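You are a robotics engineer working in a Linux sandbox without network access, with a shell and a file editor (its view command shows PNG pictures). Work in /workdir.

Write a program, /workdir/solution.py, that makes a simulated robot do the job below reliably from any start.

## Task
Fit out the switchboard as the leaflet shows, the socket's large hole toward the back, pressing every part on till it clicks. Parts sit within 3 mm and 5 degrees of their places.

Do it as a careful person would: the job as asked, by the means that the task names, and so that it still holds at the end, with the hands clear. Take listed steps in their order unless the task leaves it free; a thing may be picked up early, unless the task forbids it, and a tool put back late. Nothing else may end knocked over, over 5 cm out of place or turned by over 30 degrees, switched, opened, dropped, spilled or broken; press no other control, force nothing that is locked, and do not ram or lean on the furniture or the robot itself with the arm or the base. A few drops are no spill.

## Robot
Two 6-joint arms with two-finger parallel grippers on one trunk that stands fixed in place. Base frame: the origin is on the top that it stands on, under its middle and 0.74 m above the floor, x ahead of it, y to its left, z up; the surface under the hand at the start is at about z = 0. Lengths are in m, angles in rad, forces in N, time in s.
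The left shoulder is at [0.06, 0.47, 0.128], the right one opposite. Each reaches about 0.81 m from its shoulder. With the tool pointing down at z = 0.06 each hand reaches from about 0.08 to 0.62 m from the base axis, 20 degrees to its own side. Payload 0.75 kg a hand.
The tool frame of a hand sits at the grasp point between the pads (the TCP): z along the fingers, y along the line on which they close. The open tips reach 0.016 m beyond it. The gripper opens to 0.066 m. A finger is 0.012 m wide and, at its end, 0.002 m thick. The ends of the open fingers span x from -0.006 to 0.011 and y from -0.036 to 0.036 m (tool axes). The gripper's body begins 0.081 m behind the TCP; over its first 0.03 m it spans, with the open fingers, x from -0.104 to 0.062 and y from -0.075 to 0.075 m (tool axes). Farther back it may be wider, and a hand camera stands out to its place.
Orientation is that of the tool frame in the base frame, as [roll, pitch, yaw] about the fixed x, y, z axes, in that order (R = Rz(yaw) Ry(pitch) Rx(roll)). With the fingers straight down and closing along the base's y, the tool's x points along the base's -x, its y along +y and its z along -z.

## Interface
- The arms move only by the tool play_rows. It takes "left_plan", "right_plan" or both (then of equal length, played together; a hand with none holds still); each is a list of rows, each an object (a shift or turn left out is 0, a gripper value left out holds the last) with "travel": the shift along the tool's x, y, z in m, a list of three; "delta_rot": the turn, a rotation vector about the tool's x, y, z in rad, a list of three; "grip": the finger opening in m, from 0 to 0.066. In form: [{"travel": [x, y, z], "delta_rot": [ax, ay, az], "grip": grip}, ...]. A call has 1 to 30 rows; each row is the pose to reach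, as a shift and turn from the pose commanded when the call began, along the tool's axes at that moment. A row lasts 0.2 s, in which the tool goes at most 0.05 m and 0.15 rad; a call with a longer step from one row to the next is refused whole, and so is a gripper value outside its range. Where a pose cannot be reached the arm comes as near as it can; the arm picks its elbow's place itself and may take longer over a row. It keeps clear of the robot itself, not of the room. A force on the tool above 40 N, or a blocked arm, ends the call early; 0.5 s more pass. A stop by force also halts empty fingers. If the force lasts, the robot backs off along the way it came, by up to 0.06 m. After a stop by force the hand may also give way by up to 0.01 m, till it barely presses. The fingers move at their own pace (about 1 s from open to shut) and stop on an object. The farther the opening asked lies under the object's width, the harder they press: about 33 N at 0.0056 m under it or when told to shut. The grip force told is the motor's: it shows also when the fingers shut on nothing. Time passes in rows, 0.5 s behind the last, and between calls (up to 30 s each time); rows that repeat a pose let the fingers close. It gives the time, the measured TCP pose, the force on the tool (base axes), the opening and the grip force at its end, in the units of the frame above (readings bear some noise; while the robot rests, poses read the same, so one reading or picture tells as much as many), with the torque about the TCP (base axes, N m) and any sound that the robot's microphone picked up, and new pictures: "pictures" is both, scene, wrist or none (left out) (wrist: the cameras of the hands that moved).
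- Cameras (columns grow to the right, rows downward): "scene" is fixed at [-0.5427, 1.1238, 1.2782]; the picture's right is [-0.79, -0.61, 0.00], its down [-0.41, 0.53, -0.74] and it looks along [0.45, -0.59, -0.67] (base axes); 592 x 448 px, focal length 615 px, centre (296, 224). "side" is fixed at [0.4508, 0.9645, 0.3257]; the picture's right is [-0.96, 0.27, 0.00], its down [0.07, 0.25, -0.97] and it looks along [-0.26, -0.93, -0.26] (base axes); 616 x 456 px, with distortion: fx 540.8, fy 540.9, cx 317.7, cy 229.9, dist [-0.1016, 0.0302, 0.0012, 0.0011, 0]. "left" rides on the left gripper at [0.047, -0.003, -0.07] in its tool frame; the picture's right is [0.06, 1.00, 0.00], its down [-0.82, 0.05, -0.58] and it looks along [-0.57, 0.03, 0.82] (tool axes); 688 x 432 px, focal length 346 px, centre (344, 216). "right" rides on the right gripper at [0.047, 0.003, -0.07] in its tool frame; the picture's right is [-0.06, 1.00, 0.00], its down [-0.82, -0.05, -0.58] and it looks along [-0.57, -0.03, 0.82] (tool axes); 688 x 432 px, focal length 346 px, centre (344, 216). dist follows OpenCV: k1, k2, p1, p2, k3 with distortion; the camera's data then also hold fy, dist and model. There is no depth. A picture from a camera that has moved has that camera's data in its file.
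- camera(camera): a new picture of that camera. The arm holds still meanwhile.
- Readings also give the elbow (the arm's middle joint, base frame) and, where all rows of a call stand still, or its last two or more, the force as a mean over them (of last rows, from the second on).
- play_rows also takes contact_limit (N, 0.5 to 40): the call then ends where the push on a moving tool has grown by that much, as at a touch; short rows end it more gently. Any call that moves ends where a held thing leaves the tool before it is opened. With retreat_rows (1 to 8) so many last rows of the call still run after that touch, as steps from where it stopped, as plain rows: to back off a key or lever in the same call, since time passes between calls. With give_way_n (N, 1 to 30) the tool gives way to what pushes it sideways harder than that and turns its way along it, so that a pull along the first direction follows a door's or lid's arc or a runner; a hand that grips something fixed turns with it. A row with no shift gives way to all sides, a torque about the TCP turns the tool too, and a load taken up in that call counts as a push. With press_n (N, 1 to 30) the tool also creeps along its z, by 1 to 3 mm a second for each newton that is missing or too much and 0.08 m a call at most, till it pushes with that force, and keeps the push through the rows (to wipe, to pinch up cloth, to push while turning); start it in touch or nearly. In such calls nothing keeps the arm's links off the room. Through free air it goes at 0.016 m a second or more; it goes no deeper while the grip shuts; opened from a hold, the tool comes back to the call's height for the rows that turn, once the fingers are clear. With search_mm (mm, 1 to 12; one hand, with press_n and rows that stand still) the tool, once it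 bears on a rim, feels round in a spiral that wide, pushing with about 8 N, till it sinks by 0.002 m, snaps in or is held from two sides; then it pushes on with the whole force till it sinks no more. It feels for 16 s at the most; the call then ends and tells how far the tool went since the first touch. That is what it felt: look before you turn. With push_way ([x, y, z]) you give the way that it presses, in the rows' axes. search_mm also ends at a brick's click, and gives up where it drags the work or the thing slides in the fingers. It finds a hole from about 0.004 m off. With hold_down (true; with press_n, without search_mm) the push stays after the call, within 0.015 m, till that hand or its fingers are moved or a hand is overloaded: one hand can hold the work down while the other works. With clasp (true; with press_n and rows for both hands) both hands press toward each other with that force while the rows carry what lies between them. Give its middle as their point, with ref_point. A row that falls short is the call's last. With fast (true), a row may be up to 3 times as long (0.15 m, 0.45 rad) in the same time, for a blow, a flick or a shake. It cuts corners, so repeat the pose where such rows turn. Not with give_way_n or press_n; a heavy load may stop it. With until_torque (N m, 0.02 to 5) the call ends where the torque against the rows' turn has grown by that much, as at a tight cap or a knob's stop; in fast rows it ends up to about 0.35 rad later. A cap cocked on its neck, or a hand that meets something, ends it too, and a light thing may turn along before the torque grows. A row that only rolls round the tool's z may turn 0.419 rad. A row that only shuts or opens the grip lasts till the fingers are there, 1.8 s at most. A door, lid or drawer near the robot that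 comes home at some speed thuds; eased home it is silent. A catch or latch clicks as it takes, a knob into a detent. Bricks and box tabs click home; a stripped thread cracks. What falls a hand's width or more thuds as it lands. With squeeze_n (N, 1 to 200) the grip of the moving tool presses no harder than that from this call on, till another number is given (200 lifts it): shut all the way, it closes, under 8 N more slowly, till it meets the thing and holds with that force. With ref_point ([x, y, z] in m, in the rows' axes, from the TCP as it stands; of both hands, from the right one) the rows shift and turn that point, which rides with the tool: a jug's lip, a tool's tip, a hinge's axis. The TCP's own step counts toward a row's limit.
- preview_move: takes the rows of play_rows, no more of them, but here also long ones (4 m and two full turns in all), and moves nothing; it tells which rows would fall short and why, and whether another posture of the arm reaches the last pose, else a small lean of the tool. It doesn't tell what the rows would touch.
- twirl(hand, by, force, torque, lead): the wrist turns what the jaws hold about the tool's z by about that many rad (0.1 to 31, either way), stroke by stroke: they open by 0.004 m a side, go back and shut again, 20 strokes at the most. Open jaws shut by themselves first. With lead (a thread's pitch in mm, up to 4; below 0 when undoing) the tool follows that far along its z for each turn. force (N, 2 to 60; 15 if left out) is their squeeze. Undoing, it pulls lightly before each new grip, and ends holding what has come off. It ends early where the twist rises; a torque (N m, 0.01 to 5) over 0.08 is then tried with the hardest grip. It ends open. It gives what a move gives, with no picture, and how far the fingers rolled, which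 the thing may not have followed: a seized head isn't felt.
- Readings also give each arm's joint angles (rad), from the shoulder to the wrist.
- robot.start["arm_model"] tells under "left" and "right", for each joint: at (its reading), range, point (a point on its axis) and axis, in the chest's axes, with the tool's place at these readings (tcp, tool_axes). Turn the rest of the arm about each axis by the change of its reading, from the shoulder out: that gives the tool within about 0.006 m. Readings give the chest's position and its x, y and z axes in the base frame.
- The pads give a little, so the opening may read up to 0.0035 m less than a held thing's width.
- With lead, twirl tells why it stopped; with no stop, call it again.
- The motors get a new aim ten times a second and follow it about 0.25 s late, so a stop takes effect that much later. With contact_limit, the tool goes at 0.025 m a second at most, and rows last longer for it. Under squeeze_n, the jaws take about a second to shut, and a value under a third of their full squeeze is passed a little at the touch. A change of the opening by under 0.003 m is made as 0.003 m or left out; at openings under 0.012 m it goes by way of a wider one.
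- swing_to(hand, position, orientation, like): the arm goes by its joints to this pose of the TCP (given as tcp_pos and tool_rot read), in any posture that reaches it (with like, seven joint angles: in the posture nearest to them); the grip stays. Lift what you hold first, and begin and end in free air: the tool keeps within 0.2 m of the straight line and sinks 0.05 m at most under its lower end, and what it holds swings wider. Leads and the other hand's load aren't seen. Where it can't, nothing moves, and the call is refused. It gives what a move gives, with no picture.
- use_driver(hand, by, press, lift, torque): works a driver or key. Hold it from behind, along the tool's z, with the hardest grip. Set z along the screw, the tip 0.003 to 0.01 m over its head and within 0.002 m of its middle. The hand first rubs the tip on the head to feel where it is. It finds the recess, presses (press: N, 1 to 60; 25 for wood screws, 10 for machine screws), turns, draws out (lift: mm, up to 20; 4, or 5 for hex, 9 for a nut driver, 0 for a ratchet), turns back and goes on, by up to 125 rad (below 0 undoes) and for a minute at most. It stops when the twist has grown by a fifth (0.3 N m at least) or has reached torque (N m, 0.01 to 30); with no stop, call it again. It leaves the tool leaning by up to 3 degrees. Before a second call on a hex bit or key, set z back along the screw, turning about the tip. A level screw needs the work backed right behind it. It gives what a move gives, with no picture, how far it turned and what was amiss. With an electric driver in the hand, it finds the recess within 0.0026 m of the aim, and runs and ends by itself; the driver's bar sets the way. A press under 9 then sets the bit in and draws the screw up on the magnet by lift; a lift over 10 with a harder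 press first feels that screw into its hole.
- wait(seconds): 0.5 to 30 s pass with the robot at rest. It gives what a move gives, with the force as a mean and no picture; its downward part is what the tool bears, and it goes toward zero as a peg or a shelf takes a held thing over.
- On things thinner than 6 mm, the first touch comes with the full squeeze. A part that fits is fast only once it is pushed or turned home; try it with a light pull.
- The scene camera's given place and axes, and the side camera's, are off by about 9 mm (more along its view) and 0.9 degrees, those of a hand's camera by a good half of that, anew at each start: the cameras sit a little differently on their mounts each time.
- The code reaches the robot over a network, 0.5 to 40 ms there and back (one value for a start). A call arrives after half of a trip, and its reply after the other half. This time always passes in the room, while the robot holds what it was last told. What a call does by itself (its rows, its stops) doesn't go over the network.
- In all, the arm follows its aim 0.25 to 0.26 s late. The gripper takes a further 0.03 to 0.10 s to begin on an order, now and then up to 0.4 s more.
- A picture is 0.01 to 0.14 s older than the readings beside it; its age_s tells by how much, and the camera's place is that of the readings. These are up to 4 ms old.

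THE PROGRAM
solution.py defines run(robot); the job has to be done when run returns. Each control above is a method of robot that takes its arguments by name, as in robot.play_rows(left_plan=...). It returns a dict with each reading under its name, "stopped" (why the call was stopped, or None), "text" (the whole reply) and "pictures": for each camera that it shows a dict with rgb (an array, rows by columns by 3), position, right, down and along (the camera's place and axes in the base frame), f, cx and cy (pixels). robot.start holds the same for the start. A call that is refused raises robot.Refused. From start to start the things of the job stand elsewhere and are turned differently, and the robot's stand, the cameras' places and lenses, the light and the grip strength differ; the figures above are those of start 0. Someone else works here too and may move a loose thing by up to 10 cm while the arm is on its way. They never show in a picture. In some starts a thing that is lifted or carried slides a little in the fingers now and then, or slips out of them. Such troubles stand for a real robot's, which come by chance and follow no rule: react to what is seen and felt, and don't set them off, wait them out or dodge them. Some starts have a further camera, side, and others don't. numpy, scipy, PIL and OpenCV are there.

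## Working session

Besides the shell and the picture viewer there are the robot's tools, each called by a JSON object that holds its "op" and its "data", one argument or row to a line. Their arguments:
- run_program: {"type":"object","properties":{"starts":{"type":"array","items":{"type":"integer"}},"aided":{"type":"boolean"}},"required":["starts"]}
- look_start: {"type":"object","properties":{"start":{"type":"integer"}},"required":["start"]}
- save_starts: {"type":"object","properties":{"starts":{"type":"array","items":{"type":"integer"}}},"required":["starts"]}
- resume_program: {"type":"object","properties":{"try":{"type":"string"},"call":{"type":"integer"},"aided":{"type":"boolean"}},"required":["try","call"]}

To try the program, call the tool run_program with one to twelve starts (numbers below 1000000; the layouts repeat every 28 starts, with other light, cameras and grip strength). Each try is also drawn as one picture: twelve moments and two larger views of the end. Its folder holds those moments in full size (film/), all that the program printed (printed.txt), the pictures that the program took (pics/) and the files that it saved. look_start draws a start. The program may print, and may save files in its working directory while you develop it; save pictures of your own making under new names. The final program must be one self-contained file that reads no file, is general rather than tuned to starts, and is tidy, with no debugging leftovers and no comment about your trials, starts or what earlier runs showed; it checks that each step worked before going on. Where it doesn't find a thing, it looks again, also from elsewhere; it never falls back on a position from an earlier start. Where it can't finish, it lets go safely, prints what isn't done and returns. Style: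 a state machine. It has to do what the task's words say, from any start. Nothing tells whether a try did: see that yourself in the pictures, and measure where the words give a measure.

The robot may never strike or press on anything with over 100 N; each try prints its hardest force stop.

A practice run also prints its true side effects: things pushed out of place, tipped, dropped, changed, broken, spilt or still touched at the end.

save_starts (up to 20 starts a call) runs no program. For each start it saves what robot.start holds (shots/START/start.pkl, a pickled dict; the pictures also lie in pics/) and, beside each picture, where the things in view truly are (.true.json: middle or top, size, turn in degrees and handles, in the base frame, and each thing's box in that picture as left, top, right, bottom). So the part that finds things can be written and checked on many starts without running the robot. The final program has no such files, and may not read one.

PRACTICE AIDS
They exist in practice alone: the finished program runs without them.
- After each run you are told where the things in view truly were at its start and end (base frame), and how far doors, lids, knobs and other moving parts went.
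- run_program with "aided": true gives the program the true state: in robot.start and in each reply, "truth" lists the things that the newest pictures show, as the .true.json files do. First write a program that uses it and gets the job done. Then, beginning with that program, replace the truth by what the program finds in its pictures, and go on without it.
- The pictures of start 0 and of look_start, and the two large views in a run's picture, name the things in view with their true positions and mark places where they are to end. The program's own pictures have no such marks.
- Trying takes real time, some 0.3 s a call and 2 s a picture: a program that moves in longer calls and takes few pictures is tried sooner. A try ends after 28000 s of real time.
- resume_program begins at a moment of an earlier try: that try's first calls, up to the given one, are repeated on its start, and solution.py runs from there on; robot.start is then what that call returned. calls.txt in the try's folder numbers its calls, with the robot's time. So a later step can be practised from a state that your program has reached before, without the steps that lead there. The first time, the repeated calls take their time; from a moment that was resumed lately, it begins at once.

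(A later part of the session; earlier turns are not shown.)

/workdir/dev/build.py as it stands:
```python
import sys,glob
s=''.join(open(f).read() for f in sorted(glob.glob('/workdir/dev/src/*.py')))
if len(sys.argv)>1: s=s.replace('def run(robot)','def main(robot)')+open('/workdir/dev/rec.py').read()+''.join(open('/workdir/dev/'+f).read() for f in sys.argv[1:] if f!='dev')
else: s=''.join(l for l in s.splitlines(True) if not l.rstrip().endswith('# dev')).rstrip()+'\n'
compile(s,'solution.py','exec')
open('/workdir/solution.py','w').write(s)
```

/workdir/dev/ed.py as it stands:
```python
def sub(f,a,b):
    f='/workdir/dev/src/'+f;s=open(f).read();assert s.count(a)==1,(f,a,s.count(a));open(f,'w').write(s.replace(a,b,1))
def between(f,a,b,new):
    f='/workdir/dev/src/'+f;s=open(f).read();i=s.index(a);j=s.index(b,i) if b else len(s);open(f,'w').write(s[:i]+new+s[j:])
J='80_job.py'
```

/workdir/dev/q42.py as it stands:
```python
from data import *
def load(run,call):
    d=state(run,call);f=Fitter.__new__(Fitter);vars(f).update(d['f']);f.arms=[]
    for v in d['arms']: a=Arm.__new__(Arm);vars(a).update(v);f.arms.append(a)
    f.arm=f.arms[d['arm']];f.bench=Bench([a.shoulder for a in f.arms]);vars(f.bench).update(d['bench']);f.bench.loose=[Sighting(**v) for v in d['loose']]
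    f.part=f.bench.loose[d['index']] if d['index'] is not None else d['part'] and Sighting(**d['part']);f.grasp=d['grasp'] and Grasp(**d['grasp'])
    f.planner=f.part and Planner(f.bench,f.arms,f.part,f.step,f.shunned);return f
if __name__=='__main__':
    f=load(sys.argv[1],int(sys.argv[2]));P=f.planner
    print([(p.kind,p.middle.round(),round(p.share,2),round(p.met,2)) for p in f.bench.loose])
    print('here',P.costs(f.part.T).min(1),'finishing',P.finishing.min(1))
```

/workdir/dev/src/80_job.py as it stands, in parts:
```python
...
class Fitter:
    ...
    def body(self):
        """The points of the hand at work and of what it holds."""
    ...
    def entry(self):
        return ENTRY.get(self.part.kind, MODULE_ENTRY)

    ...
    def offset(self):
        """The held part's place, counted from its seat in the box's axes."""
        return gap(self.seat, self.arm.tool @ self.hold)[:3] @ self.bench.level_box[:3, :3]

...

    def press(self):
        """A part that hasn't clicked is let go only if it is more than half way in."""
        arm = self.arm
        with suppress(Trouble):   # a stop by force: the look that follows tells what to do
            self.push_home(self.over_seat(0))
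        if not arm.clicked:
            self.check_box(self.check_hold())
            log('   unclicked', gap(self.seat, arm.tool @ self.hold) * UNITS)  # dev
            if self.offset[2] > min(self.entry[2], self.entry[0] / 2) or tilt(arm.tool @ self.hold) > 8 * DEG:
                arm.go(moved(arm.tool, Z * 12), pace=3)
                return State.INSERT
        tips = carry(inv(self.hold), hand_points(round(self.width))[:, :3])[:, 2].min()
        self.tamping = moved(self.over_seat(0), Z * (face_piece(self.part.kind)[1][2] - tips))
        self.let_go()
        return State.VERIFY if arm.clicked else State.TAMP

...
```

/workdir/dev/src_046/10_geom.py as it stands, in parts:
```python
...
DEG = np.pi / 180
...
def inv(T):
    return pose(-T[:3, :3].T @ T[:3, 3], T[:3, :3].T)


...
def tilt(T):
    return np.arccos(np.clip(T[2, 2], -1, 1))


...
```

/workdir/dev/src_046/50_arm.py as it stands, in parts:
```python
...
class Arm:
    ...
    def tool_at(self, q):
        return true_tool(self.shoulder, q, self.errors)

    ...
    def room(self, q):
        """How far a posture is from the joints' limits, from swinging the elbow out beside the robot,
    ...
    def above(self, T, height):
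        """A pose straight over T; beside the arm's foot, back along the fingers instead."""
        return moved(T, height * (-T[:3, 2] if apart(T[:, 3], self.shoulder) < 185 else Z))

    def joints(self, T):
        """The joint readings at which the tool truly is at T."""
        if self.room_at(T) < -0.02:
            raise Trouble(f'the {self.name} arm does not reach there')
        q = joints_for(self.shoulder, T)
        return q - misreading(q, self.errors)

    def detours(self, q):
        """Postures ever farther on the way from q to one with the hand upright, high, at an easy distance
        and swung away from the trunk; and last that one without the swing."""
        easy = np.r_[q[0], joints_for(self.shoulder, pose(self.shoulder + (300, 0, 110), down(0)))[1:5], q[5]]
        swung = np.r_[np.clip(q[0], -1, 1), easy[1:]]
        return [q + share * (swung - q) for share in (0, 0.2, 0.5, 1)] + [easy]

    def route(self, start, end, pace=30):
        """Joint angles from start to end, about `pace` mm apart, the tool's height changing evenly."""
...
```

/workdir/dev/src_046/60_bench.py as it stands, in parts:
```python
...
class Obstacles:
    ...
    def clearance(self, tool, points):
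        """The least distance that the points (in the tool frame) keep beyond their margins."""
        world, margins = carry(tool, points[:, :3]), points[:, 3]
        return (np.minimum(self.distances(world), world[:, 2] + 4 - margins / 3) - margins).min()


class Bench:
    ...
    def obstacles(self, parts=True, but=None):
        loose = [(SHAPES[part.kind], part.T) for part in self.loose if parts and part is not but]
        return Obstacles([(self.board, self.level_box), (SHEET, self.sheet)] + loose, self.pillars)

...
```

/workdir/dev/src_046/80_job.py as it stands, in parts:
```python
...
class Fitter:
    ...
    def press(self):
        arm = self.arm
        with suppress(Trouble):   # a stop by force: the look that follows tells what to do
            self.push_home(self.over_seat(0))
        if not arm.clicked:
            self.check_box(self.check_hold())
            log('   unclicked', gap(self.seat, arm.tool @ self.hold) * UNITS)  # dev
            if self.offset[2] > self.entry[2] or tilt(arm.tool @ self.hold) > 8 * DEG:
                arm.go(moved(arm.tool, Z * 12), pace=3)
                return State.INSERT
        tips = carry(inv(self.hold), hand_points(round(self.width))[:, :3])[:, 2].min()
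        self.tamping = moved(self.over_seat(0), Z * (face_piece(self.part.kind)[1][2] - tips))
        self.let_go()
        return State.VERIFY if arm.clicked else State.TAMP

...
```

```bash
cd /workdir/dev; cat q75.py; cat src/50_arm.py | sed -n 1,215p
```

```text
from q42 import *
np.set_printoptions(precision=2,suppress=True)
f=load(sys.argv[1],int(sys.argv[2]));arm=f.arm;tool=f.part.T@f.grasp.T;goal=arm.above(tool,45)
obs,pts=f.bench.obstacles(),f.body();start,end=arm.q,arm.joints(goal);print(arm.opening,start,end,goal[:3,3],[obs.clearance(arm.tool_at(q),pts) for q in (start,end)],obs.clearance(goal,hand_points(round(f.grasp.width+6))))
for a,b in ((0,0),(0,.5),(.5,.5),(1,1),(0,1)):
    stops=[start,arm.drawn_in(start,a),arm.drawn_in(end,b),end];path=[q for a,b in zip(stops,stops[1:]) if (a!=b).any() for q in arm.route(a,b)]
    print(a,b,'room %.2f'%min(map(arm.room,path)),np.array([obs.clearance(arm.tool_at(q),pts) for q in path]).round().astype(int))
# ---------------------------------------------------------------- one arm

class Trouble(Exception):
    """A step did not work out."""


def down(yaw, pitch=0.0):
    """Tool axes with the fingers down; a pitch turns the hand camera toward straight down."""
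    return rot(Z * yaw) @ rot(Y * (np.pi + pitch))


GIVE = np.array([3, 2.9, 3.2, 9, 9, 70]) / 1000   # how far each joint yields to 1 N m


def joint_lag(q):
    """How far a command has to lead each joint to hold it, and how much more to move it."""
    torque = gravity_torques(q)
    return (-np.array([0, 2.9, 3.2, 5, 5, 0]) * torque / 1000,
            np.array([2.5, 3.5 + 1.75 * abs(torque[1]), 8.5, 4, 5, 3.5]) / 1000)


class Arm:
    """Moves one arm to true poses in spite of its misreading, sagging and sticking joints.
    It keeps the joint angles as read (q) and as commanded (aim)."""

    def __init__(self, robot, name):
        start = robot.start
        self.robot, self.name = robot, name
        self.shoulder = (np.array(start['arm_model'][name]['point'][1]) + start['chest position']) * 1000
        self.side = 1 if name == 'left' else -1
        self.errors = USUAL_ERRORS
        self.clicked = False
        self.note(start)
        self.aim = self.q
        picture = start['pictures'][name]
        axes = Rotation.from_matrix(np.array([picture[key] for key in ('right', 'down', 'along')]).T).as_matrix()
        self.mount = inv(self.as_read(self.q)) @ pose(np.array(picture['position']) * 1000, axes)
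        self.cast = colour_cast([picture])

    def note(self, reply):
        axes = Rotation.from_euler('xyz', reply[self.name + '_tool_rot']).as_matrix()
        q = joints_for(self.shoulder, pose(np.array(reply[self.name + '_tcp_pos']) * 1000, axes))
        self.q = self.q if q is None else q
        self.opening = reply[self.name + '_opening'] * 1000
        self.force = np.array(reply[self.name + '_wrist_force'])
        heard = str(reply.get('heard'))
        self.clicked = (self.clicked or 'snap' in heard or 'click' in heard) and 'pop' not in heard
        if reply.get('heard'): log('   heard', reply['heard'])  # dev

    def as_read(self, q):
        return link_frames(self.shoulder, q)[-1]

    def tool_at(self, q):
        return true_tool(self.shoulder, q, self.errors)

    @property
    def tool(self):
        return self.tool_at(self.q)

    def bearing(self, point):
        return np.arctan2(point[1] - self.shoulder[1], point[0] - self.shoulder[0])

    def room(self, q):
        """How far a posture is from the joints' limits, from swinging the elbow out beside the robot,
        and from folding the gripper's motor against the upper arm."""
        q, fold = q.tolist(), 1
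        overhang = -300 * math.sin(q[1]) * math.sin(q[0]) * self.side + 46 * abs(math.cos(q[0]))
        if q[2] > 2.1 and abs(q[5]) > 1.2:
            frames = link_frames(self.shoulder, q)
            fold = (np.hypot(*carry(inv(frames[1]) @ frames[-1], GRIP_MOTOR)[:2]) - 172) / 300
        return min((128 - overhang) / 150, fold, 2 * (1.2 - q[1]), (q[2] - 0.35) / 2, 1.9 - abs(q[3]),
                   q[4] - 0.3, 2.18 - q[4], 3.0 - abs(q[5]))

    def room_at(self, T, opening=None):
        """The same for a tool pose; the hand also has to stay off the arm's foot."""
        q = joints_for(self.shoulder, T)
        if q is None:
            return -1
        q, foot = q - self.errors[:6], 1
        if apart(T[:, 3], self.shoulder) < 250:
            hand = carry(self.as_read(q), hand_points(round(opening or self.opening))[:, :3])
            x, y, z = (hand - (*self.shoulder[:2], 60)).T
            foot = (np.hypot(np.maximum(np.hypot(x, y) - 68, 0), z).min() - 46) / 150
        return min(self.room(q), foot)

    def above(self, T, height):
        """A pose straight over T; beside the arm's foot, back along the fingers instead."""
        return moved(T, height * (-T[:3, 2] if apart(T[:, 3], self.shoulder) < 185 else Z))

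    def joints(self, T):
        """The joint readings at which the tool truly is at T."""
        if self.room_at(T) < -0.02:
            raise Trouble(f'the {self.name} arm does not reach there')
        q = joints_for(self.shoulder, T)
        return q - misreading(q, self.errors)

    def detours(self, q):
        """Postures ever farther on the way from q to one with the hand upright, high, at an easy distance
        and swung away from the trunk; and last that one without the swing."""
        easy = np.r_[q[0], joints_for(self.shoulder, pose(self.shoulder + (300, 0, 110), down(0)))[1:5], q[5]]
        swung = np.r_[np.clip(q[0], -1, 1), easy[1:]]
        return [q + share * (swung - q) for share in (0, 0.2, 0.5, 1)] + [easy]

    def route(self, start, end, pace=30):
        """Joint angles from start to end, about `pace` mm apart, the tool's height changing evenly."""
        first, last = self.as_read(start), self.as_read(end)
        swing = abs(end - start)
        count = int(max(swing @ (600, 600, 500, 200, 200, 0) / 50, np.linalg.norm(gap(first, last)[:3]) / pace,
                        (swing[[0, 3, 4, 5]].sum() + abs((end - start)[1:3].sum())) / 0.125)) + 1
        steps = []
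        for share in np.arange(1, count + 1) / count:
            q = start + (end - start) * share
            T = self.as_read(q)
            T[2, 3] = first[2, 3] + (last[2, 3] - first[2, 3]) * share
            level = joints_for(self.shoulder, T)
            steps.append(q if level is None or level[2] < 0.35 or self.room(level) < min(self.room(q), 0) else level)
        return steps

    def play(self, aims, grip=None):
        """Commands these joint angles, with rows in between where they lie far apart."""
        poses = [self.as_read(self.aim)]
        for aim in aims:
            step = gap(poses[-1], self.as_read(aim))
            count = int(max(np.linalg.norm(step[:3]) / 48, np.linalg.norm(step[3:]) / 0.145)) + 1
            poses += [moved(poses[-1], *(step * (k + 1) / count).reshape(2, 3)) for k in range(count)]
        fingers = {} if grip is None else {'grip': min(grip, WIDE) / 1000}
        for first in range(0, len(poses) - 1, 30):
            steps = [inv(poses[first]) @ T for T in poses[first + 1:first + 31]]
            rows = [{'travel': (T[:3, 3] / 1000).tolist(), 'delta_rot': rotvec(T[:3, :3]).tolist(), **fingers}
                    for T in steps]
            reply = self.robot.play_rows(**{self.name + '_plan': rows})
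            self.note(reply)
            if reply['stopped'] or 'out of reach' in reply['text']:
                log('   STOP', reply['stopped'], reply['text'][:400])  # dev
                self.aim = self.q
                raise Trouble(f'the {self.name} arm was stopped')
        self.aim = aims[-1]

    def follow(self, path, grip=None):
        """Leads the joints along a path, each command ahead of it by what the joint lags."""
        hold, slip = joint_lag(self.q)
        aims, reached, lead = [], self.q, np.clip(self.aim - self.q - hold, -2 * slip, 2 * slip)
        for q in path:
            hold, slip = joint_lag(q)
            way = np.sign(q - reached) * (abs(q - reached) > 0.0012)
            stiff = (way * lead > slip) & (abs(q - self.q) < 0.015)
            lead, reached = np.where((way == 0) | stiff, lead, way * slip), np.where(way == 0, reached, q)
            aims.append(reached + hold + lead)
        before = (self.q, self.aim)  # dev
        self.play(aims + aims[-1:], grip)
        moves(self.name, *before, path, aims, self.q)  # dev

    def go(self, T, within=np.inf, pace=30, grip=None):
        """Moves the tool to a pose nearby, and corrects it a few times if it isn't within so many mm."""
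        for _ in range(4):
            self.follow(self.route(self.q, self.joints(T), pace), grip)
            miss = gap(self.tool, T)
            if np.linalg.norm(miss * (1, 1, 0.4, 0, 0, 0)) < within:
                break

    def rise(self, height, pace=15):
        """Up as far as the arm can, by that much at most."""
        for share in (1, 0.75, 0.5, 0.25):
            if self.room_at(self.above(self.tool, height * share)) > -0.02:
                return self.go(self.above(self.tool, height * share), pace=pace)

    def bear_down(self, T, force):
        """Leads the tool down to T, and loads the joints so that it pushes straight down with so many N."""
        q = self.joints(T)
        *frames, tool = link_frames(self.shoulder, q)
        torque = np.array([np.cross(tool[:3, 3] - frame[:3, 3], -Z * force / 1000) @ frame[:3, :3] @ axis
                           for frame, (axis, _) in zip(frames, LINKS)])
        hold, slip = joint_lag(q)
        way = np.clip((self.joints(moved(T, -Z)) - q) / 0.0006, -1, 1)
        self.play([q + hold + way * slip + GIVE * torque] * 2)

    def relax(self):
        self.play([self.q + joint_lag(self.q)[0]] * 2)

    def grip(self, opening):
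        self.play([self.aim] * 2, opening)

    def reset_aim(self):
        """Makes the commanded pose known again; the hand has to be in free air."""
        aim = self.q + joint_lag(self.q)[0]
        T = self.as_read(aim)
        self.note(self.robot.swing_to(hand=self.name, position=(T[:3, 3] / 1000).tolist(),
                                      orientation=Rotation.from_matrix(T[:3, :3]).as_euler('xyz').tolist()))
        self.aim = aim

    def picture(self):
        return self.robot.camera(camera=self.name)['pictures'][self.name]

    def view(self):
        view = View(self.picture(), self.tool @ self.mount, self.cast)
        cover_fingers(view, self.tool, self.opening)
        return view

    def viewpoints(self, point, distance, yaw, pitch):
        """Tool poses whose camera has a point at that distance, clear of the fingers; the nearest
        to the given yaw and pitch first."""
        changes = itertools.product(range(-180, 180, 15), range(-40, 41, 5))
        for more_yaw, more_pitch in sorted(changes, key=lambda c: np.hypot(c[0] / 3, c[1])):
            axes = down(yaw + more_yaw * DEG, pitch + more_pitch * DEG)
            T = pose(point - axes @ (self.mount[:3, 3] + distance * (rot(-Y * 18 * DEG) @ Z)), axes)
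            if self.room_at(T) > 0.03:
                yield T
```

```bash
cd /workdir/dev; cat > q80.py <<'EOF'
from q42 import *
np.set_printoptions(precision=2,suppress=True)
f=load(sys.argv[1],int(sys.argv[2]));arm=f.arm;tool=f.goal@inv(f.hold);goal=arm.above(tool,45)
obs,pts=f.bench.obstacles(),f.body();start,end=arm.q,arm.joints(goal);print(arm.opening,start,end,goal[:3,3],[obs.clearance(arm.tool_at(q),pts) for q in (start,end)],arm.room(start),arm.room(end))
o,i=arm.detours(start),arm.detours(end)
for a,b in ((0,0),(0,2),(2,2),(3,3),(0,3),(3,0)):
    stops=[start,o[a],i[b],end];path=[q for a,b in zip(stops,stops[1:]) if (a!=b).any() for q in arm.route(a,b)]
    print(a,b,'room %.2f'%min(map(arm.room,path)),np.array([obs.clearance(arm.tool_at(q),pts) for q in path]).round().astype(int))
EOF
python3 q80.py 048_start99 855
```

```text
Traceback (most recent call last):
  File "/workdir/dev/q80.py", line 4, in <module>
    obs,pts=f.bench.obstacles(),f.body();start,end=arm.q,arm.joints(goal);print(arm.opening,start,end,goal[:3,3],[obs.clearance(arm.tool_at(q),pts) for q in (start,end)],arm.room(start),arm.room(end))
                                                         ~~~~~~~~~~^^^^^^
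  File "/workdir/dev/src/50_arm.py", line 93, in joints
    raise Trouble(f'the {self.name} arm does not reach there')
lib.Trouble: the right arm does not reach there
```

```bash
cd /workdir/dev; ls ../runs/048_start99/states | sort -n | tail -62 | head -14 | tr '\n' ' '; python3 q80.py 048_start99 856 2>&1 | tail -12;  sed -n '/^\[854\]/,/^\[862\]/p' ../runs/048_start99/notes.txt | cut -c1-150
```

```text
795_CHOOSE.pkl 795_INSPECT.pkl 798_PLAN.pkl 798_SHOVE.pkl 809_SEARCH.pkl 820_CHOOSE.pkl 820_INSPECT.pkl 826_PLAN.pkl 827_PICK.pkl 834_CARRY.pkl 835_SET_DOWN.pkl 843_INSPECT.pkl 846_PLAN.pkl 847_PICK.pkl 13.4 [-0.53  0.22  1.97 -0.81  1.07 -1.22] [-1.76  0.83  1.01  0.82  0.74 -1.28] [ 23.77 206.92  83.7 ] [np.float64(19.964703924943507), np.float64(1.681122347065667)] 0.7672445341400289 0.32807207365573593
0 0 room 0.33 [ 22  14  14  18  23  17  12   6   3  -3  -7  -4  -9  -9  -8  -8 -11 -10 -14 -14 -14 -14 -14 -14 -14 -14 -14 -14 -14 -14 -14 -14 -14 -14 -23 -34 -35 -24 -11   2]
0 2 room 0.33 [ 24  20  28  28  28  28  26  23  28  28  26  27  28  28  28  28  28  28  28  28  28  28  28  26  17   8   0  -7 -12 -15 -24 -31 -33 -29 -38 -46 -37 -27 -17  -8   2]
2 2 room 0.33 [ 25  28  28  28  28  28  28  28  28  28  28  28  28  28  28  28  28  28  28  28  28  28  28  28  28  28  28  28  28  28  28  26  17   8   0  -7 -12 -15 -24 -31 -33 -29 -38 -46 -37 -27 -17  -8   2]
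3 3 room 0.33 [ 25  28  28  28  28  28  28  28  28  28  28  28  28  28  28  28  28  28  28  28  28  28  28  28  28  28  28  28  28  28  28  28  28  28  28  28  28  28  28  28  26  17   8   0  -7 -12 -15 -24 -31
 -33 -29 -38 -46 -37 -27 -17  -8   2]
0 3 room 0.33 [ 28  26  28  28  28  28  28  28  28  28  28  28  28  28  28  28  28  28  28  28  28  28  28  28  28  28  28  28  28  28  28  28  28  28  28  28  28  28  26  17   8   0  -7 -12 -15 -24 -31 -33 -29
 -38 -46 -37 -27 -17  -8   2]
3 0 room 0.33 [ 25  28  28  28  28  28  28  28  28  28  28  28  28  28  28  28  28  28  28  28  28  28  28  28  28  28  28  28  28  28  28  28  28  28  28  28  28  28  28  28  28  28  26  22  18  15  11  10   6
  -5 -14 -19 -27 -37 -35 -24 -11   2]
[854]    width 13.4 14.7
[855] == CARRY 13 frame right t=1599 wall=205
[856]    hold [-0.6 -0.1 -0.1 -0.1  0.  -0.3] 0.93 | true frame [1.7 1.2 0.3] t0 y-150
[856] == SET_DOWN 13 frame right t=0 wall=206
[856] TROUBLE the right hand finds no clear way
[856] == RECOVER 13 frame right t=0 wall=207
[858] == CARRY 13 frame right t=1604 wall=212
[859]    hold [ 0.  -0.1  0.  -0.1  0.  -0.3] 0.94 | true frame [2.7 2.4 1. ] t0 y-150
[859] == SET_DOWN 13 frame right t=0 wall=213
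[859] TROUBLE the right hand finds no clear way
[859] == RECOVER 13 frame right t=0 wall=214
[861] == CARRY 13 frame right t=1608 wall=218
[862]    hold [-0.   0.   0.2 -0.2  0.  -0. ] 0.94 | true frame [3.1 2.7 0.3] t1 y-150
```

```bash
cd /workdir/dev; rm -rf src; cp -r src_046 src; cat > e1.py <<'EOF'
from ed import *
sub(J,'''            if self.offset[2] > self.entry[2] or tilt(arm.tool @ self.hold) > 8 * DEG:
''','''            if self.offset[2] > min(self.entry[2], self.entry[0] / 2) or tilt(arm.tool @ self.hold) > 8 * DEG:
''')
sub(J,'''    def press(self):
        arm''','''    def press(self):
        """A part that hasn't clicked is let go only if it is more than half way in."""
        arm''')
EOF
python3 e1.py; python3 build.py dev; cat summ.py 2>/dev/null | head -30; ls *.py | tr '\n' ' '
```

```text
a1.py a2.py b1.py b2.py b3.py ba.py ba2.py base.py build.py c1.py c2.py c3.py c4.py c5.py c6.py c7.py data.py drop.py drop2.py drop3.py drop4.py ds.py ds2.py e.py e1.py e2.py e3.py e4.py ed.py eng0.py f1.py f2.py final_029.py final_031.py final_046.py geo.py h1.py h3.py h4.py k1.py k2.py kin.py lib.py lint.py m1.py m2.py mont.py p1.py p2.py p3.py plot.py q1.py q10.py q11.py q12.py q13.py q14.py q15.py q16.py q17.py q18.py q19.py q2.py q20.py q21.py q22.py q23.py q24.py q25.py q26.py q3.py q30.py q31.py q32.py q33.py q34.py q35.py q36.py q37.py q38.py q39.py q4.py q40.py q41.py q42.py q43.py q44.py q45.py q46.py q47.py q48.py q49.py q5.py q50.py q51.py q52.py q53.py q54.py q6.py q60.py q61.py q62.py q63.py q64.py q7.py q70.py q71.py q72.py q73.py q74.py q75.py q76.py q77.py q78.py q79.py q8.py q80.py q9.py r.py rec.py rect.py s1.py s2.py s3.py sm.py t1.py t2.py t3.py t4.py t5.py t6.py t7.py v1.py v2.py v3.py v4.py w1.py x1.py x1a.py x1b.py x2.py x3.py x4.py x5.py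 x6.py xh.py 
```

{"op": "run_program", "data": {
  "starts": [2045,2046,2047,2048,2049,2050,2051,2052,2053,2054],
  "aided": true
}}

```text
start 2045: the program ran to its end; ended at 1250 s after 771 calls; force stops 0; side effects: none; picture: runs/049_start2045/film.png
truly, at the start (base frame, m): switchboard box middle [0.293, 0.013, 0.019], turned -92.0 degrees; red main switch middle [0.219, 0.362, 0.014], turned 178.0 degrees; black fuse base middle [0.246, -0.232, 0.019], turned -92.0 degrees; orange neon indicator middle [0.259, 0.21, 0.02], turned -92.0 degrees; white switch module middle [0.249, -0.13, 0.02], turned -92.0 degrees; grey fan regulator middle [0.168, -0.305, 0.018], turned 132.0 degrees; three pin socket module middle [0.26, 0.274, 0.019], turned -92.0 degrees; white switch module middle [0.321, 0.416, 0.015], turned 88.0 degrees; white switch module middle [0.234, 0.423, 0.013], turned 82.0 degrees; white switch module middle [0.401, -0.136, 0.011], turned -3.0 degrees; green bell push middle [0.248, -0.181, 0.021], turned -92.0 degrees; china fuse carrier middle [0.257, 0.16, 0.017], turned -92.0 degrees; black regulator knob middle [0.204, -0.379, 0.012], turned 151.0 degrees; gold cover frame middle [0.358, 0.301, 0.011], turned -92.0 degrees; gold cover frame middle [0.376, -0.369, 0.008], turned -112.0 degrees; right module board middle [0.296, -0.247, 0.003], turned -92.0 degrees
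truly, at the end (base frame, m): switchboard box middle [0.293, 0.013, 0.019], turned -92.0 degrees; red main switch middle [0.333, 0.068, 0.038], turned 89.0 degrees; black fuse base middle [0.332, 0.046, 0.036], turned 88.0 degrees; orange neon indicator middle [0.332, 0.023, 0.037], turned 88.0 degrees; white switch module middle [0.331, 0.001, 0.037], turned -92.0 degrees; grey fan regulator middle [0.33, -0.033, 0.041], turned -92.0 degrees; three pin socket module middle [0.257, 0.059, 0.036], turned -92.0 degrees; white switch module middle [0.255, 0.003, 0.037], turned -92.0 degrees; white switch module middle [0.256, 0.025, 0.037], turned 88.0 degrees; white switch module middle [0.255, -0.02, 0.037], turned -92.0 degrees; green bell push middle [0.254, -0.042, 0.038], turned -92.0 degrees; china fuse carrier middle [0.333, 0.045, 0.051], turned -91.0 degrees; black regulator knob middle [0.33, -0.033, 0.056], turned 36.0 degrees; gold cover frame middle [0.255, 0.014, 0.043], turned -91.0 degrees; gold cover frame middle [0.331, 0.012, 0.043], turned 88.0 degrees; left module board middle [0.31, 0.279, 0.003], turned -93.0 degrees
step 7: the fingers did not close on the switch as they should
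step 8: the switch does not enter
the switchboard is fitted out

start 2046: the program ran to its end; ended at 1228 s after 766 calls; force stops 0; side effects: none; picture: runs/049_start2046/film.png
truly, at the start (base frame, m): switchboard box middle [0.293, 0.007, 0.019], turned -90.0 degrees; red main switch middle [0.253, 0.331, 0.02], turned -90.0 degrees; black fuse base middle [0.253, -0.239, 0.019], turned -90.0 degrees; orange neon indicator middle [0.253, 0.203, 0.02], turned -90.0 degrees; white switch module middle [0.253, -0.137, 0.02], turned -90.0 degrees; grey fan regulator middle [0.248, -0.328, 0.024], turned 149.0 degrees; three pin socket module middle [0.253, 0.267, 0.019], turned -90.0 degrees; white switch module middle [0.254, 0.397, 0.017], turned -27.0 degrees; white switch module middle [0.348, 0.155, 0.02], turned -90.0 degrees; white switch module middle [0.348, -0.141, 0.02], turned -90.0 degrees; green bell push middle [0.404, -0.108, 0.011], turned 23.0 degrees; china fuse carrier middle [0.253, 0.153, 0.017], turned -90.0 degrees; black regulator knob middle [0.088, -0.277, 0.008], turned 95.0 degrees; gold cover frame middle [0.35, 0.297, 0.011], turned -90.0 degrees; gold cover frame middle [0.35, -0.283, 0.011], turned -90.0 degrees; right module board middle [0.303, -0.253, 0.003], turned -90.0 degrees
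truly, at the end (base frame, m): switchboard box middle [0.293, 0.007, 0.019], turned -90.0 degrees; red main switch middle [0.331, 0.063, 0.037], turned -90.0 degrees; black fuse base middle [0.331, 0.041, 0.036], turned 90.0 degrees; orange neon indicator middle [0.331, 0.018, 0.037], turned 90.0 degrees; white switch module middle [0.255, -0.027, 0.037], turned -90.0 degrees; grey fan regulator middle [0.331, -0.038, 0.041], turned -90.0 degrees; three pin socket module middle [0.255, 0.052, 0.036], turned -90.0 degrees; white switch module middle [0.255, 0.018, 0.037], turned -90.0 degrees; white switch module middle [0.255, -0.004, 0.037], turned -90.0 degrees; white switch module middle [0.331, -0.004, 0.037], turned -90.0 degrees; green bell push middle [0.255, -0.049, 0.038], turned -90.0 degrees; china fuse carrier middle [0.331, 0.041, 0.051], turned -90.0 degrees; black regulator knob middle [0.331, -0.038, 0.056], turned -142.0 degrees; gold cover frame middle [0.255, 0.007, 0.043], turned -90.0 degrees; gold cover frame middle [0.331, 0.007, 0.043], turned 90.0 degrees; left module board middle [0.303, 0.267, 0.003], turned -90.0 degrees
step 7: the switch is not where it was seen
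the switchboard is fitted out

start 2047: the program ran to its end; ended at 1030 s after 631 calls; force stops 0; side effects: none; picture: runs/049_start2047/film.png
truly, at the start (base frame, m): switchboard box middle [0.293, 0.007, 0.019], turned -90.0 degrees; red main switch middle [0.253, 0.331, 0.02], turned -90.0 degrees; black fuse base middle [0.253, -0.239, 0.019], turned -90.0 degrees; orange neon indicator middle [0.253, 0.203, 0.02], turned -90.0 degrees; white switch module middle [0.253, -0.137, 0.02], turned -90.0 degrees; grey fan regulator middle [0.16, -0.279, 0.018], turned -25.0 degrees; three pin socket module middle [0.205, 0.414, 0.016], turned 14.0 degrees; white switch module middle [0.288, 0.415, 0.015], turned 119.0 degrees; white switch module middle [0.348, 0.155, 0.02], turned -90.0 degrees; white switch module middle [0.348, -0.141, 0.02], turned -90.0 degrees; green bell push middle [0.253, -0.188, 0.021], turned -90.0 degrees; china fuse carrier middle [0.253, 0.153, 0.017], turned -90.0 degrees; black regulator knob middle [0.21, -0.413, 0.008], turned -112.0 degrees; gold cover frame middle [0.35, 0.297, 0.011], turned -90.0 degrees; gold cover frame middle [0.327, -0.381, 0.011], turned -93.0 degrees; left module board middle [0.303, 0.267, 0.003], turned -90.0 degrees
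truly, at the end (base frame, m): switchboard box middle [0.293, 0.007, 0.019], turned -90.0 degrees; red main switch middle [0.331, 0.063, 0.037], turned -90.0 degrees; black fuse base middle [0.331, 0.041, 0.036], turned 90.0 degrees; orange neon indicator middle [0.331, 0.018, 0.037], turned 90.0 degrees; white switch module middle [0.255, -0.027, 0.037], turned -90.0 degrees; grey fan regulator middle [0.331, -0.038, 0.041], turned 90.0 degrees; three pin socket module middle [0.255, 0.052, 0.036], turned -90.0 degrees; white switch module middle [0.255, 0.018, 0.037], turned -90.0 degrees; white switch module middle [0.255, -0.004, 0.037], turned -90.0 degrees; white switch module middle [0.331, -0.004, 0.037], turned -90.0 degrees; green bell push middle [0.255, -0.049, 0.038], turned -90.0 degrees; china fuse carrier middle [0.331, 0.041, 0.051], turned 90.0 degrees; black regulator knob middle [0.331, -0.038, 0.056], turned 152.0 degrees; gold cover frame middle [0.255, 0.007, 0.043], turned 90.0 degrees; gold cover frame middle [0.331, 0.007, 0.043], turned 90.0 degrees; left module board middle [0.303, 0.267, 0.003], turned -90.0 degrees
the switchboard is fitted out

start 2048: the program ran to its end; ended at 1198 s after 702 calls; force stops 0; side effects: none; picture: runs/049_start2048/film.png
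truly, at the start (base frame, m): switchboard box middle [0.293, 0.007, 0.019], turned -90.0 degrees; red main switch middle [0.253, 0.331, 0.02], turned -90.0 degrees; black fuse base middle [0.253, -0.239, 0.019], turned -90.0 degrees; orange neon indicator middle [0.253, 0.203, 0.02], turned -90.0 degrees; white switch module middle [0.253, -0.137, 0.02], turned -90.0 degrees; grey fan regulator middle [0.251, -0.325, 0.024], turned -123.0 degrees; three pin socket module middle [0.253, 0.267, 0.019], turned -90.0 degrees; white switch module middle [0.24, 0.377, 0.017], turned -167.0 degrees; white switch module middle [0.348, 0.155, 0.02], turned -90.0 degrees; white switch module middle [0.348, -0.141, 0.02], turned -90.0 degrees; green bell push middle [0.253, -0.188, 0.021], turned -90.0 degrees; china fuse carrier middle [0.348, 0.252, 0.014], turned 25.0 degrees; black regulator knob middle [0.115, -0.36, 0.008], turned 172.0 degrees; gold cover frame middle [0.363, 0.407, 0.009], turned 105.0 degrees; gold cover frame middle [0.35, -0.283, 0.011], turned -90.0 degrees; right module board middle [0.303, -0.253, 0.003], turned -90.0 degrees
truly, at the end (base frame, m): switchboard box middle [0.293, 0.007, 0.019], turned -90.0 degrees; red main switch middle [0.331, 0.063, 0.037], turned -90.0 degrees; black fuse base middle [0.331, 0.041, 0.036], turned 90.0 degrees; orange neon indicator middle [0.331, 0.018, 0.037], turned 90.0 degrees; white switch module middle [0.255, -0.027, 0.037], turned 90.0 degrees; grey fan regulator middle [0.331, -0.038, 0.041], turned 90.0 degrees; three pin socket module middle [0.255, 0.052, 0.036], turned -90.0 degrees; white switch module middle [0.255, 0.018, 0.037], turned 90.0 degrees; white switch module middle [0.255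, -0.004, 0.037], turned -90.0 degrees; white switch module middle [0.331, -0.004, 0.038], turned 90.0 degrees; green bell push middle [0.255, -0.049, 0.038], turned -90.0 degrees; china fuse carrier middle [0.331, 0.041, 0.051], turned 90.0 degrees; black regulator knob middle [0.331, -0.038, 0.056], turned 45.0 degrees; gold cover frame middle [0.255, 0.007, 0.043], turned 90.0 degrees; gold cover frame middle [0.331, 0.007, 0.043], turned 90.0 degrees; left module board middle [0.302, 0.266, 0.003], turned -90.0 degrees
step 1: the views of the box do not agree
step 6: the left arm was stopped
the switchboard is fitted out

start 2049: the program ran to its end; ended at 1194 s after 718 calls; force stops 0; side effects: none; picture: runs/049_start2049/film.png
truly, at the start (base frame, m): switchboard box middle [0.293, 0.007, 0.019], turned -90.0 degrees; red main switch middle [0.253, 0.331, 0.02], turned -90.0 degrees; black fuse base middle [0.253, -0.239, 0.019], turned -90.0 degrees; orange neon indicator middle [0.253, 0.203, 0.02], turned -90.0 degrees; white switch module middle [0.253, -0.137, 0.02], turned -90.0 degrees; grey fan regulator middle [0.144, -0.296, 0.018], turned 172.0 degrees; three pin socket module middle [0.253, 0.267, 0.019], turned -90.0 degrees; white switch module middle [0.243, 0.413, 0.015], turned 90.0 degrees; white switch module middle [0.348, 0.155, 0.02], turned -90.0 degrees; white switch module middle [0.4, -0.158, 0.015], turned 32.0 degrees; green bell push middle [0.253, -0.188, 0.021], turned -90.0 degrees; china fuse carrier middle [0.253, 0.153, 0.017], turned -90.0 degrees; black regulator knob middle [0.283, -0.395, 0.012], turned 9.0 degrees; gold cover frame middle [0.35, 0.297, 0.011], turned -90.0 degrees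; gold cover frame middle [0.347, -0.391, 0.01], turned 90.0 degrees; right module board middle [0.303, -0.253, 0.003], turned -90.0 degrees
truly, at the end (base frame, m): switchboard box middle [0.293, 0.007, 0.019], turned -90.0 degrees; red main switch middle [0.331, 0.063, 0.037], turned -90.0 degrees; black fuse base middle [0.331, 0.041, 0.036], turned 90.0 degrees; orange neon indicator middle [0.331, 0.018, 0.037], turned 90.0 degrees; white switch module middle [0.331, -0.004, 0.037], turned 90.0 degrees; grey fan regulator middle [0.331, -0.038, 0.041], turned -90.0 degrees; three pin socket module middle [0.255, 0.052, 0.036], turned -90.0 degrees; white switch module middle [0.255, 0.018, 0.037], turned 90.0 degrees; white switch module middle [0.255, -0.004, 0.037], turned -90.0 degrees; white switch module middle [0.255, -0.027, 0.037], turned 90.0 degrees; green bell push middle [0.255, -0.049, 0.038], turned -90.0 degrees; china fuse carrier middle [0.331, 0.041, 0.051], turned 90.0 degrees; black regulator knob middle [0.331, -0.038, 0.056], turned 136.0 degrees; gold cover frame middle [0.255, 0.007, 0.043], turned -90.0 degrees; gold cover frame middle [0.331, 0.007, 0.043], turned -90.0 degrees; left module board middle [0.303, 0.267, 0.003], turned -90.0 degrees
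step 5: the regulator does not lie as it seemed to
step 5: the regulator is not where it was seen
the switchboard is fitted out

start 2050: the program ran to its end; ended at 1067 s after 652 calls; force stops 0; side effects: none; picture: runs/049_start2050/film.png
truly, at the start (base frame, m): switchboard box middle [0.293, 0.007, 0.019], turned -90.0 degrees; red main switch middle [0.278, 0.332, 0.017], turned 3.0 degrees; black fuse base middle [0.22, -0.244, 0.019], turned 77.0 degrees; orange neon indicator middle [0.253, 0.203, 0.02], turned -90.0 degrees; white switch module middle [0.253, -0.137, 0.02], turned -90.0 degrees; grey fan regulator middle [0.115, -0.286, 0.018], turned -63.0 degrees; three pin socket module middle [0.253, 0.267, 0.019], turned -90.0 degrees; white switch module middle [0.24, 0.413, 0.015], turned 58.0 degrees; white switch module middle [0.348, 0.155, 0.02], turned -90.0 degrees; white switch module middle [0.348, -0.141, 0.02], turned -90.0 degrees; green bell push middle [0.253, -0.188, 0.021], turned -90.0 degrees; china fuse carrier middle [0.253, 0.153, 0.017], turned -90.0 degrees; black regulator knob middle [0.184, -0.408, 0.008], turned -115.0 degrees; gold cover frame middle [0.358, 0.389, 0.011], turned 97.0 degrees; gold cover frame middle [0.381, -0.342, 0.009], turned -91.0 degrees; right module board middle [0.303, -0.253, 0.003], turned -90.0 degrees
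truly, at the end (base frame, m): switchboard box middle [0.293, 0.007, 0.019], turned -90.0 degrees; red main switch middle [0.331, 0.063, 0.038], turned -90.0 degrees; black fuse base middle [0.331, 0.041, 0.036], turned -90.0 degrees; orange neon indicator middle [0.331, 0.018, 0.037], turned -90.0 degrees; white switch module middle [0.255, -0.027, 0.037], turned -90.0 degrees; grey fan regulator middle [0.331, -0.038, 0.041], turned 90.0 degrees; three pin socket module middle [0.255, 0.052, 0.036], turned -90.0 degrees; white switch module middle [0.255, 0.018, 0.037], turned 90.0 degrees; white switch module middle [0.255, -0.004, 0.037], turned -90.0 degrees; white switch module middle [0.331, -0.004, 0.037], turned 90.0 degrees; green bell push middle [0.255, -0.049, 0.038], turned -90.0 degrees; china fuse carrier middle [0.331, 0.041, 0.051], turned -90.0 degrees; black regulator knob middle [0.331, -0.038, 0.056], turned 52.0 degrees; gold cover frame middle [0.255, 0.007, 0.043], turned 90.0 degrees; gold cover frame middle [0.331, 0.007, 0.043], turned -90.0 degrees; left module board middle [0.303, 0.267, 0.003], turned -90.0 degrees
step 4: the switch is not where it was seen
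the switchboard is fitted out

start 2051: the program ran to its end; ended at 1232 s after 710 calls; force stops 0; side effects: none; picture: runs/049_start2051/film.png
truly, at the start (base frame, m): switchboard box middle [0.293, 0.007, 0.019], turned -90.0 degrees; red main switch middle [0.225, 0.398, 0.017], turned -64.0 degrees; black fuse base middle [0.253, -0.239, 0.019], turned -90.0 degrees; orange neon indicator middle [0.253, 0.203, 0.02], turned -90.0 degrees; white switch module middle [0.253, -0.137, 0.02], turned -90.0 degrees; grey fan regulator middle [0.134, -0.286, 0.018], turned -68.0 degrees; three pin socket module middle [0.253, 0.267, 0.019], turned -90.0 degrees; white switch module middle [0.278, 0.406, 0.016], turned 116.0 degrees; white switch module middle [0.348, 0.155, 0.02], turned -90.0 degrees; white switch module middle [0.402, -0.142, 0.012], turned -1.0 degrees; green bell push middle [0.394, -0.226, 0.016], turned 12.0 degrees; china fuse carrier middle [0.253, 0.153, 0.017], turned -90.0 degrees; black regulator knob middle [0.128, -0.356, 0.008], turned 113.0 degrees; gold cover frame middle [0.35, 0.297, 0.011], turned -90.0 degrees; gold cover frame middle [0.357, -0.36, 0.011], turned -150.0 degrees; right module board middle [0.303, -0.253, 0.003], turned -90.0 degrees
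truly, at the end (base frame, m): switchboard box middle [0.293, 0.007, 0.019], turned -90.0 degrees; red main switch middle [0.331, 0.063, 0.037], turned 90.0 degrees; black fuse base middle [0.331, 0.041, 0.036], turned 90.0 degrees; orange neon indicator middle [0.331, 0.018, 0.037], turned 90.0 degrees; white switch module middle [0.255, -0.004, 0.037], turned -90.0 degrees; grey fan regulator middle [0.331, -0.038, 0.041], turned 90.0 degrees; three pin socket module middle [0.255, 0.052, 0.036], turned -90.0 degrees; white switch module middle [0.255, -0.027, 0.037], turned 90.0 degrees; white switch module middle [0.255, 0.018, 0.037], turned -90.0 degrees; white switch module middle [0.331, -0.004, 0.037], turned 90.0 degrees; green bell push middle [0.255, -0.049, 0.038], turned 90.0 degrees; china fuse carrier middle [0.331, 0.041, 0.051], turned -90.0 degrees; black regulator knob middle [0.331, -0.038, 0.056], turned -112.0 degrees; gold cover frame middle [0.255, 0.007, 0.043], turned -90.0 degrees; gold cover frame middle [0.331, 0.007, 0.043], turned 90.0 degrees; left module board middle [0.303, 0.267, 0.003], turned -90.0 degrees
step 9: from near by, that is the bell
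the switchboard is fitted out

start 2052: the program ran to its end; ended at 1098 s after 675 calls; force stops 0; side effects: none; picture: runs/049_start2052/film.png
truly, at the start (base frame, m): switchboard box middle [0.293, 0.007, 0.019], turned -90.0 degrees; red main switch middle [0.253, 0.331, 0.02], turned -90.0 degrees; black fuse base middle [0.253, -0.239, 0.019], turned -90.0 degrees; orange neon indicator middle [0.253, 0.203, 0.02], turned -90.0 degrees; white switch module middle [0.4, -0.188, 0.014], turned 0.0 degrees; grey fan regulator middle [0.122, -0.351, 0.018], turned 80.0 degrees; three pin socket module middle [0.253, 0.267, 0.019], turned -90.0 degrees; white switch module middle [0.226, 0.399, 0.017], turned 136.0 degrees; white switch module middle [0.348, 0.155, 0.02], turned -90.0 degrees; white switch module middle [0.375, -0.254, 0.017], turned 91.0 degrees; green bell push middle [0.253, -0.188, 0.021], turned -90.0 degrees; china fuse carrier middle [0.253, 0.153, 0.017], turned -90.0 degrees; black regulator knob middle [0.253, -0.367, 0.014], turned -90.0 degrees; gold cover frame middle [0.35, 0.297, 0.011], turned -90.0 degrees; gold cover frame middle [0.372, -0.391, 0.008], turned 38.0 degrees; switchboard leaflet middle [0.523, 0.068, 0.133], turned -94.0 degrees
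truly, at the end (base frame, m): switchboard box middle [0.293, 0.007, 0.019], turned -90.0 degrees; red main switch middle [0.331, 0.063, 0.037], turned -90.0 degrees; black fuse base middle [0.331, 0.041, 0.036], turned 90.0 degrees; orange neon indicator middle [0.331, 0.018, 0.037], turned 90.0 degrees; white switch module middle [0.331, -0.004, 0.038], turned 90.0 degrees; grey fan regulator middle [0.331, -0.038, 0.041], turned -90.0 degrees; three pin socket module middle [0.255, 0.052, 0.036], turned -90.0 degrees; white switch module middle [0.255, 0.018, 0.037], turned 90.0 degrees; white switch module middle [0.255, -0.004, 0.037], turned -90.0 degrees; white switch module middle [0.255, -0.027, 0.037], turned -90.0 degrees; green bell push middle [0.255, -0.049, 0.038], turned -90.0 degrees; china fuse carrier middle [0.331, 0.041, 0.051], turned 90.0 degrees; black regulator knob middle [0.331, -0.038, 0.056], turned 71.0 degrees; gold cover frame middle [0.255, 0.007, 0.043], turned -90.0 degrees; gold cover frame middle [0.331, 0.007, 0.043], turned -90.0 degrees; left module board middle [0.303, 0.267, 0.003], turned -90.0 degrees
the switchboard is fitted out

start 2053: the program ran to its end; ended at 956 s after 600 calls; force stops 0; side effects: none; picture: runs/049_start2053/film.png
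truly, at the start (base frame, m): switchboard box middle [0.245, -0.001, 0.019], turned -91.0 degrees; red main switch middle [0.21, 0.323, 0.02], turned -91.0 degrees; black fuse base middle [0.201, -0.247, 0.019], turned -91.0 degrees; orange neon indicator middle [0.208, 0.195, 0.02], turned -91.0 degrees; white switch module middle [0.203, -0.145, 0.02], turned -91.0 degrees; grey fan regulator middle [0.152, -0.312, 0.021], turned 174.0 degrees; three pin socket module middle [0.209, 0.259, 0.019], turned -91.0 degrees; white switch module middle [0.211, 0.375, 0.02], turned -91.0 degrees; white switch module middle [0.302, 0.146, 0.02], turned -91.0 degrees; white switch module middle [0.345, -0.157, 0.015], turned 24.0 degrees; green bell push middle [0.202, -0.196, 0.021], turned -91.0 degrees; china fuse carrier middle [0.207, 0.145, 0.017], turned -91.0 degrees; black regulator knob middle [0.157, -0.382, 0.011], turned 1.0 degrees; gold cover frame middle [0.337, 0.395, 0.009], turned -158.0 degrees; gold cover frame middle [0.327, -0.36, 0.011], turned -139.0 degrees; switchboard leaflet middle [0.522, 0.088, 0.133], turned -87.0 degrees
truly, at the end (base frame, m): switchboard box middle [0.245, -0.001, 0.019], turned -91.0 degrees; red main switch middle [0.284, 0.055, 0.037], turned -91.0 degrees; black fuse base middle [0.284, 0.032, 0.036], turned -91.0 degrees; orange neon indicator middle [0.283, 0.01, 0.037], turned -91.0 degrees; white switch module middle [0.283, -0.013, 0.037], turned -91.0 degrees; grey fan regulator middle [0.282, -0.047, 0.041], turned 89.0 degrees; three pin socket module middle [0.208, 0.044, 0.036], turned -91.0 degrees; white switch module middle [0.207, 0.011, 0.038], turned -91.0 degrees; white switch module middle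 [0.207, -0.012, 0.037], turned -91.0 degrees; white switch module middle [0.207, -0.034, 0.037], turned -91.0 degrees; green bell push middle [0.206, -0.057, 0.039], turned -91.0 degrees; china fuse carrier middle [0.283, 0.032, 0.051], turned -91.0 degrees; black regulator knob middle [0.282, -0.047, 0.056], turned -118.0 degrees; gold cover frame middle [0.207, -0.001, 0.043], turned 89.0 degrees; gold cover frame middle [0.283, -0.002, 0.043], turned -91.0 degrees; right module board middle [0.251, -0.261, 0.003], turned -91.0 degrees
the switchboard is fitted out

start 2054: the program ran to its end; ended at 1165 s after 681 calls; force stops 0; side effects: none; picture: runs/049_start2054/film.png
truly, at the start (base frame, m): switchboard box middle [0.293, 0.007, 0.019], turned -90.0 degrees; red main switch middle [0.23, 0.331, 0.017], turned -59.0 degrees; black fuse base middle [0.384, -0.203, 0.019], turned 171.0 degrees; orange neon indicator middle [0.253, 0.203, 0.02], turned -90.0 degrees; white switch module middle [0.253, -0.137, 0.02], turned -90.0 degrees; grey fan regulator middle [0.191, -0.411, 0.018], turned -135.0 degrees; three pin socket module middle [0.253, 0.267, 0.019], turned -90.0 degrees; white switch module middle [0.282, 0.391, 0.017], turned -86.0 degrees; white switch module middle [0.348, 0.155, 0.02], turned -90.0 degrees; white switch module middle [0.401, -0.146, 0.015], turned -34.0 degrees; green bell push middle [0.253, -0.188, 0.021], turned -90.0 degrees; china fuse carrier middle [0.253, 0.153, 0.017], turned -90.0 degrees; black regulator knob middle [0.133, -0.302, 0.008], turned 34.0 degrees; gold cover frame middle [0.35, 0.297, 0.011], turned -90.0 degrees; gold cover frame middle [0.338, -0.389, 0.01], turned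 -92.0 degrees; switchboard leaflet middle [0.536, -0.097, 0.133], turned -90.0 degrees
truly, at the end (base frame, m): switchboard box middle [0.293, 0.007, 0.019], turned -90.0 degrees; red main switch middle [0.331, 0.063, 0.037], turned -90.0 degrees; black fuse base middle [0.331, 0.041, 0.036], turned -90.0 degrees; orange neon indicator middle [0.331, 0.018, 0.037], turned 90.0 degrees; white switch module middle [0.331, -0.004, 0.037], turned -90.0 degrees; grey fan regulator middle [0.331, -0.038, 0.041], turned 90.0 degrees; three pin socket module middle [0.255, 0.052, 0.036], turned -90.0 degrees; white switch module middle [0.255, 0.018, 0.037], turned 90.0 degrees; white switch module middle [0.255, -0.004, 0.037], turned -90.0 degrees; white switch module middle [0.255, -0.027, 0.037], turned 90.0 degrees; green bell push middle [0.255, -0.049, 0.038], turned -90.0 degrees; china fuse carrier middle [0.331, 0.041, 0.051], turned 90.0 degrees; black regulator knob middle [0.331, -0.038, 0.056], turned -128.0 degrees; gold cover frame middle [0.255, 0.007, 0.043], turned -90.0 degrees; gold cover frame middle [0.331, 0.007, 0.043], turned 90.0 degrees; left module board middle [0.303, 0.267, 0.003], turned -90.0 degrees
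the switchboard is fitted out
```

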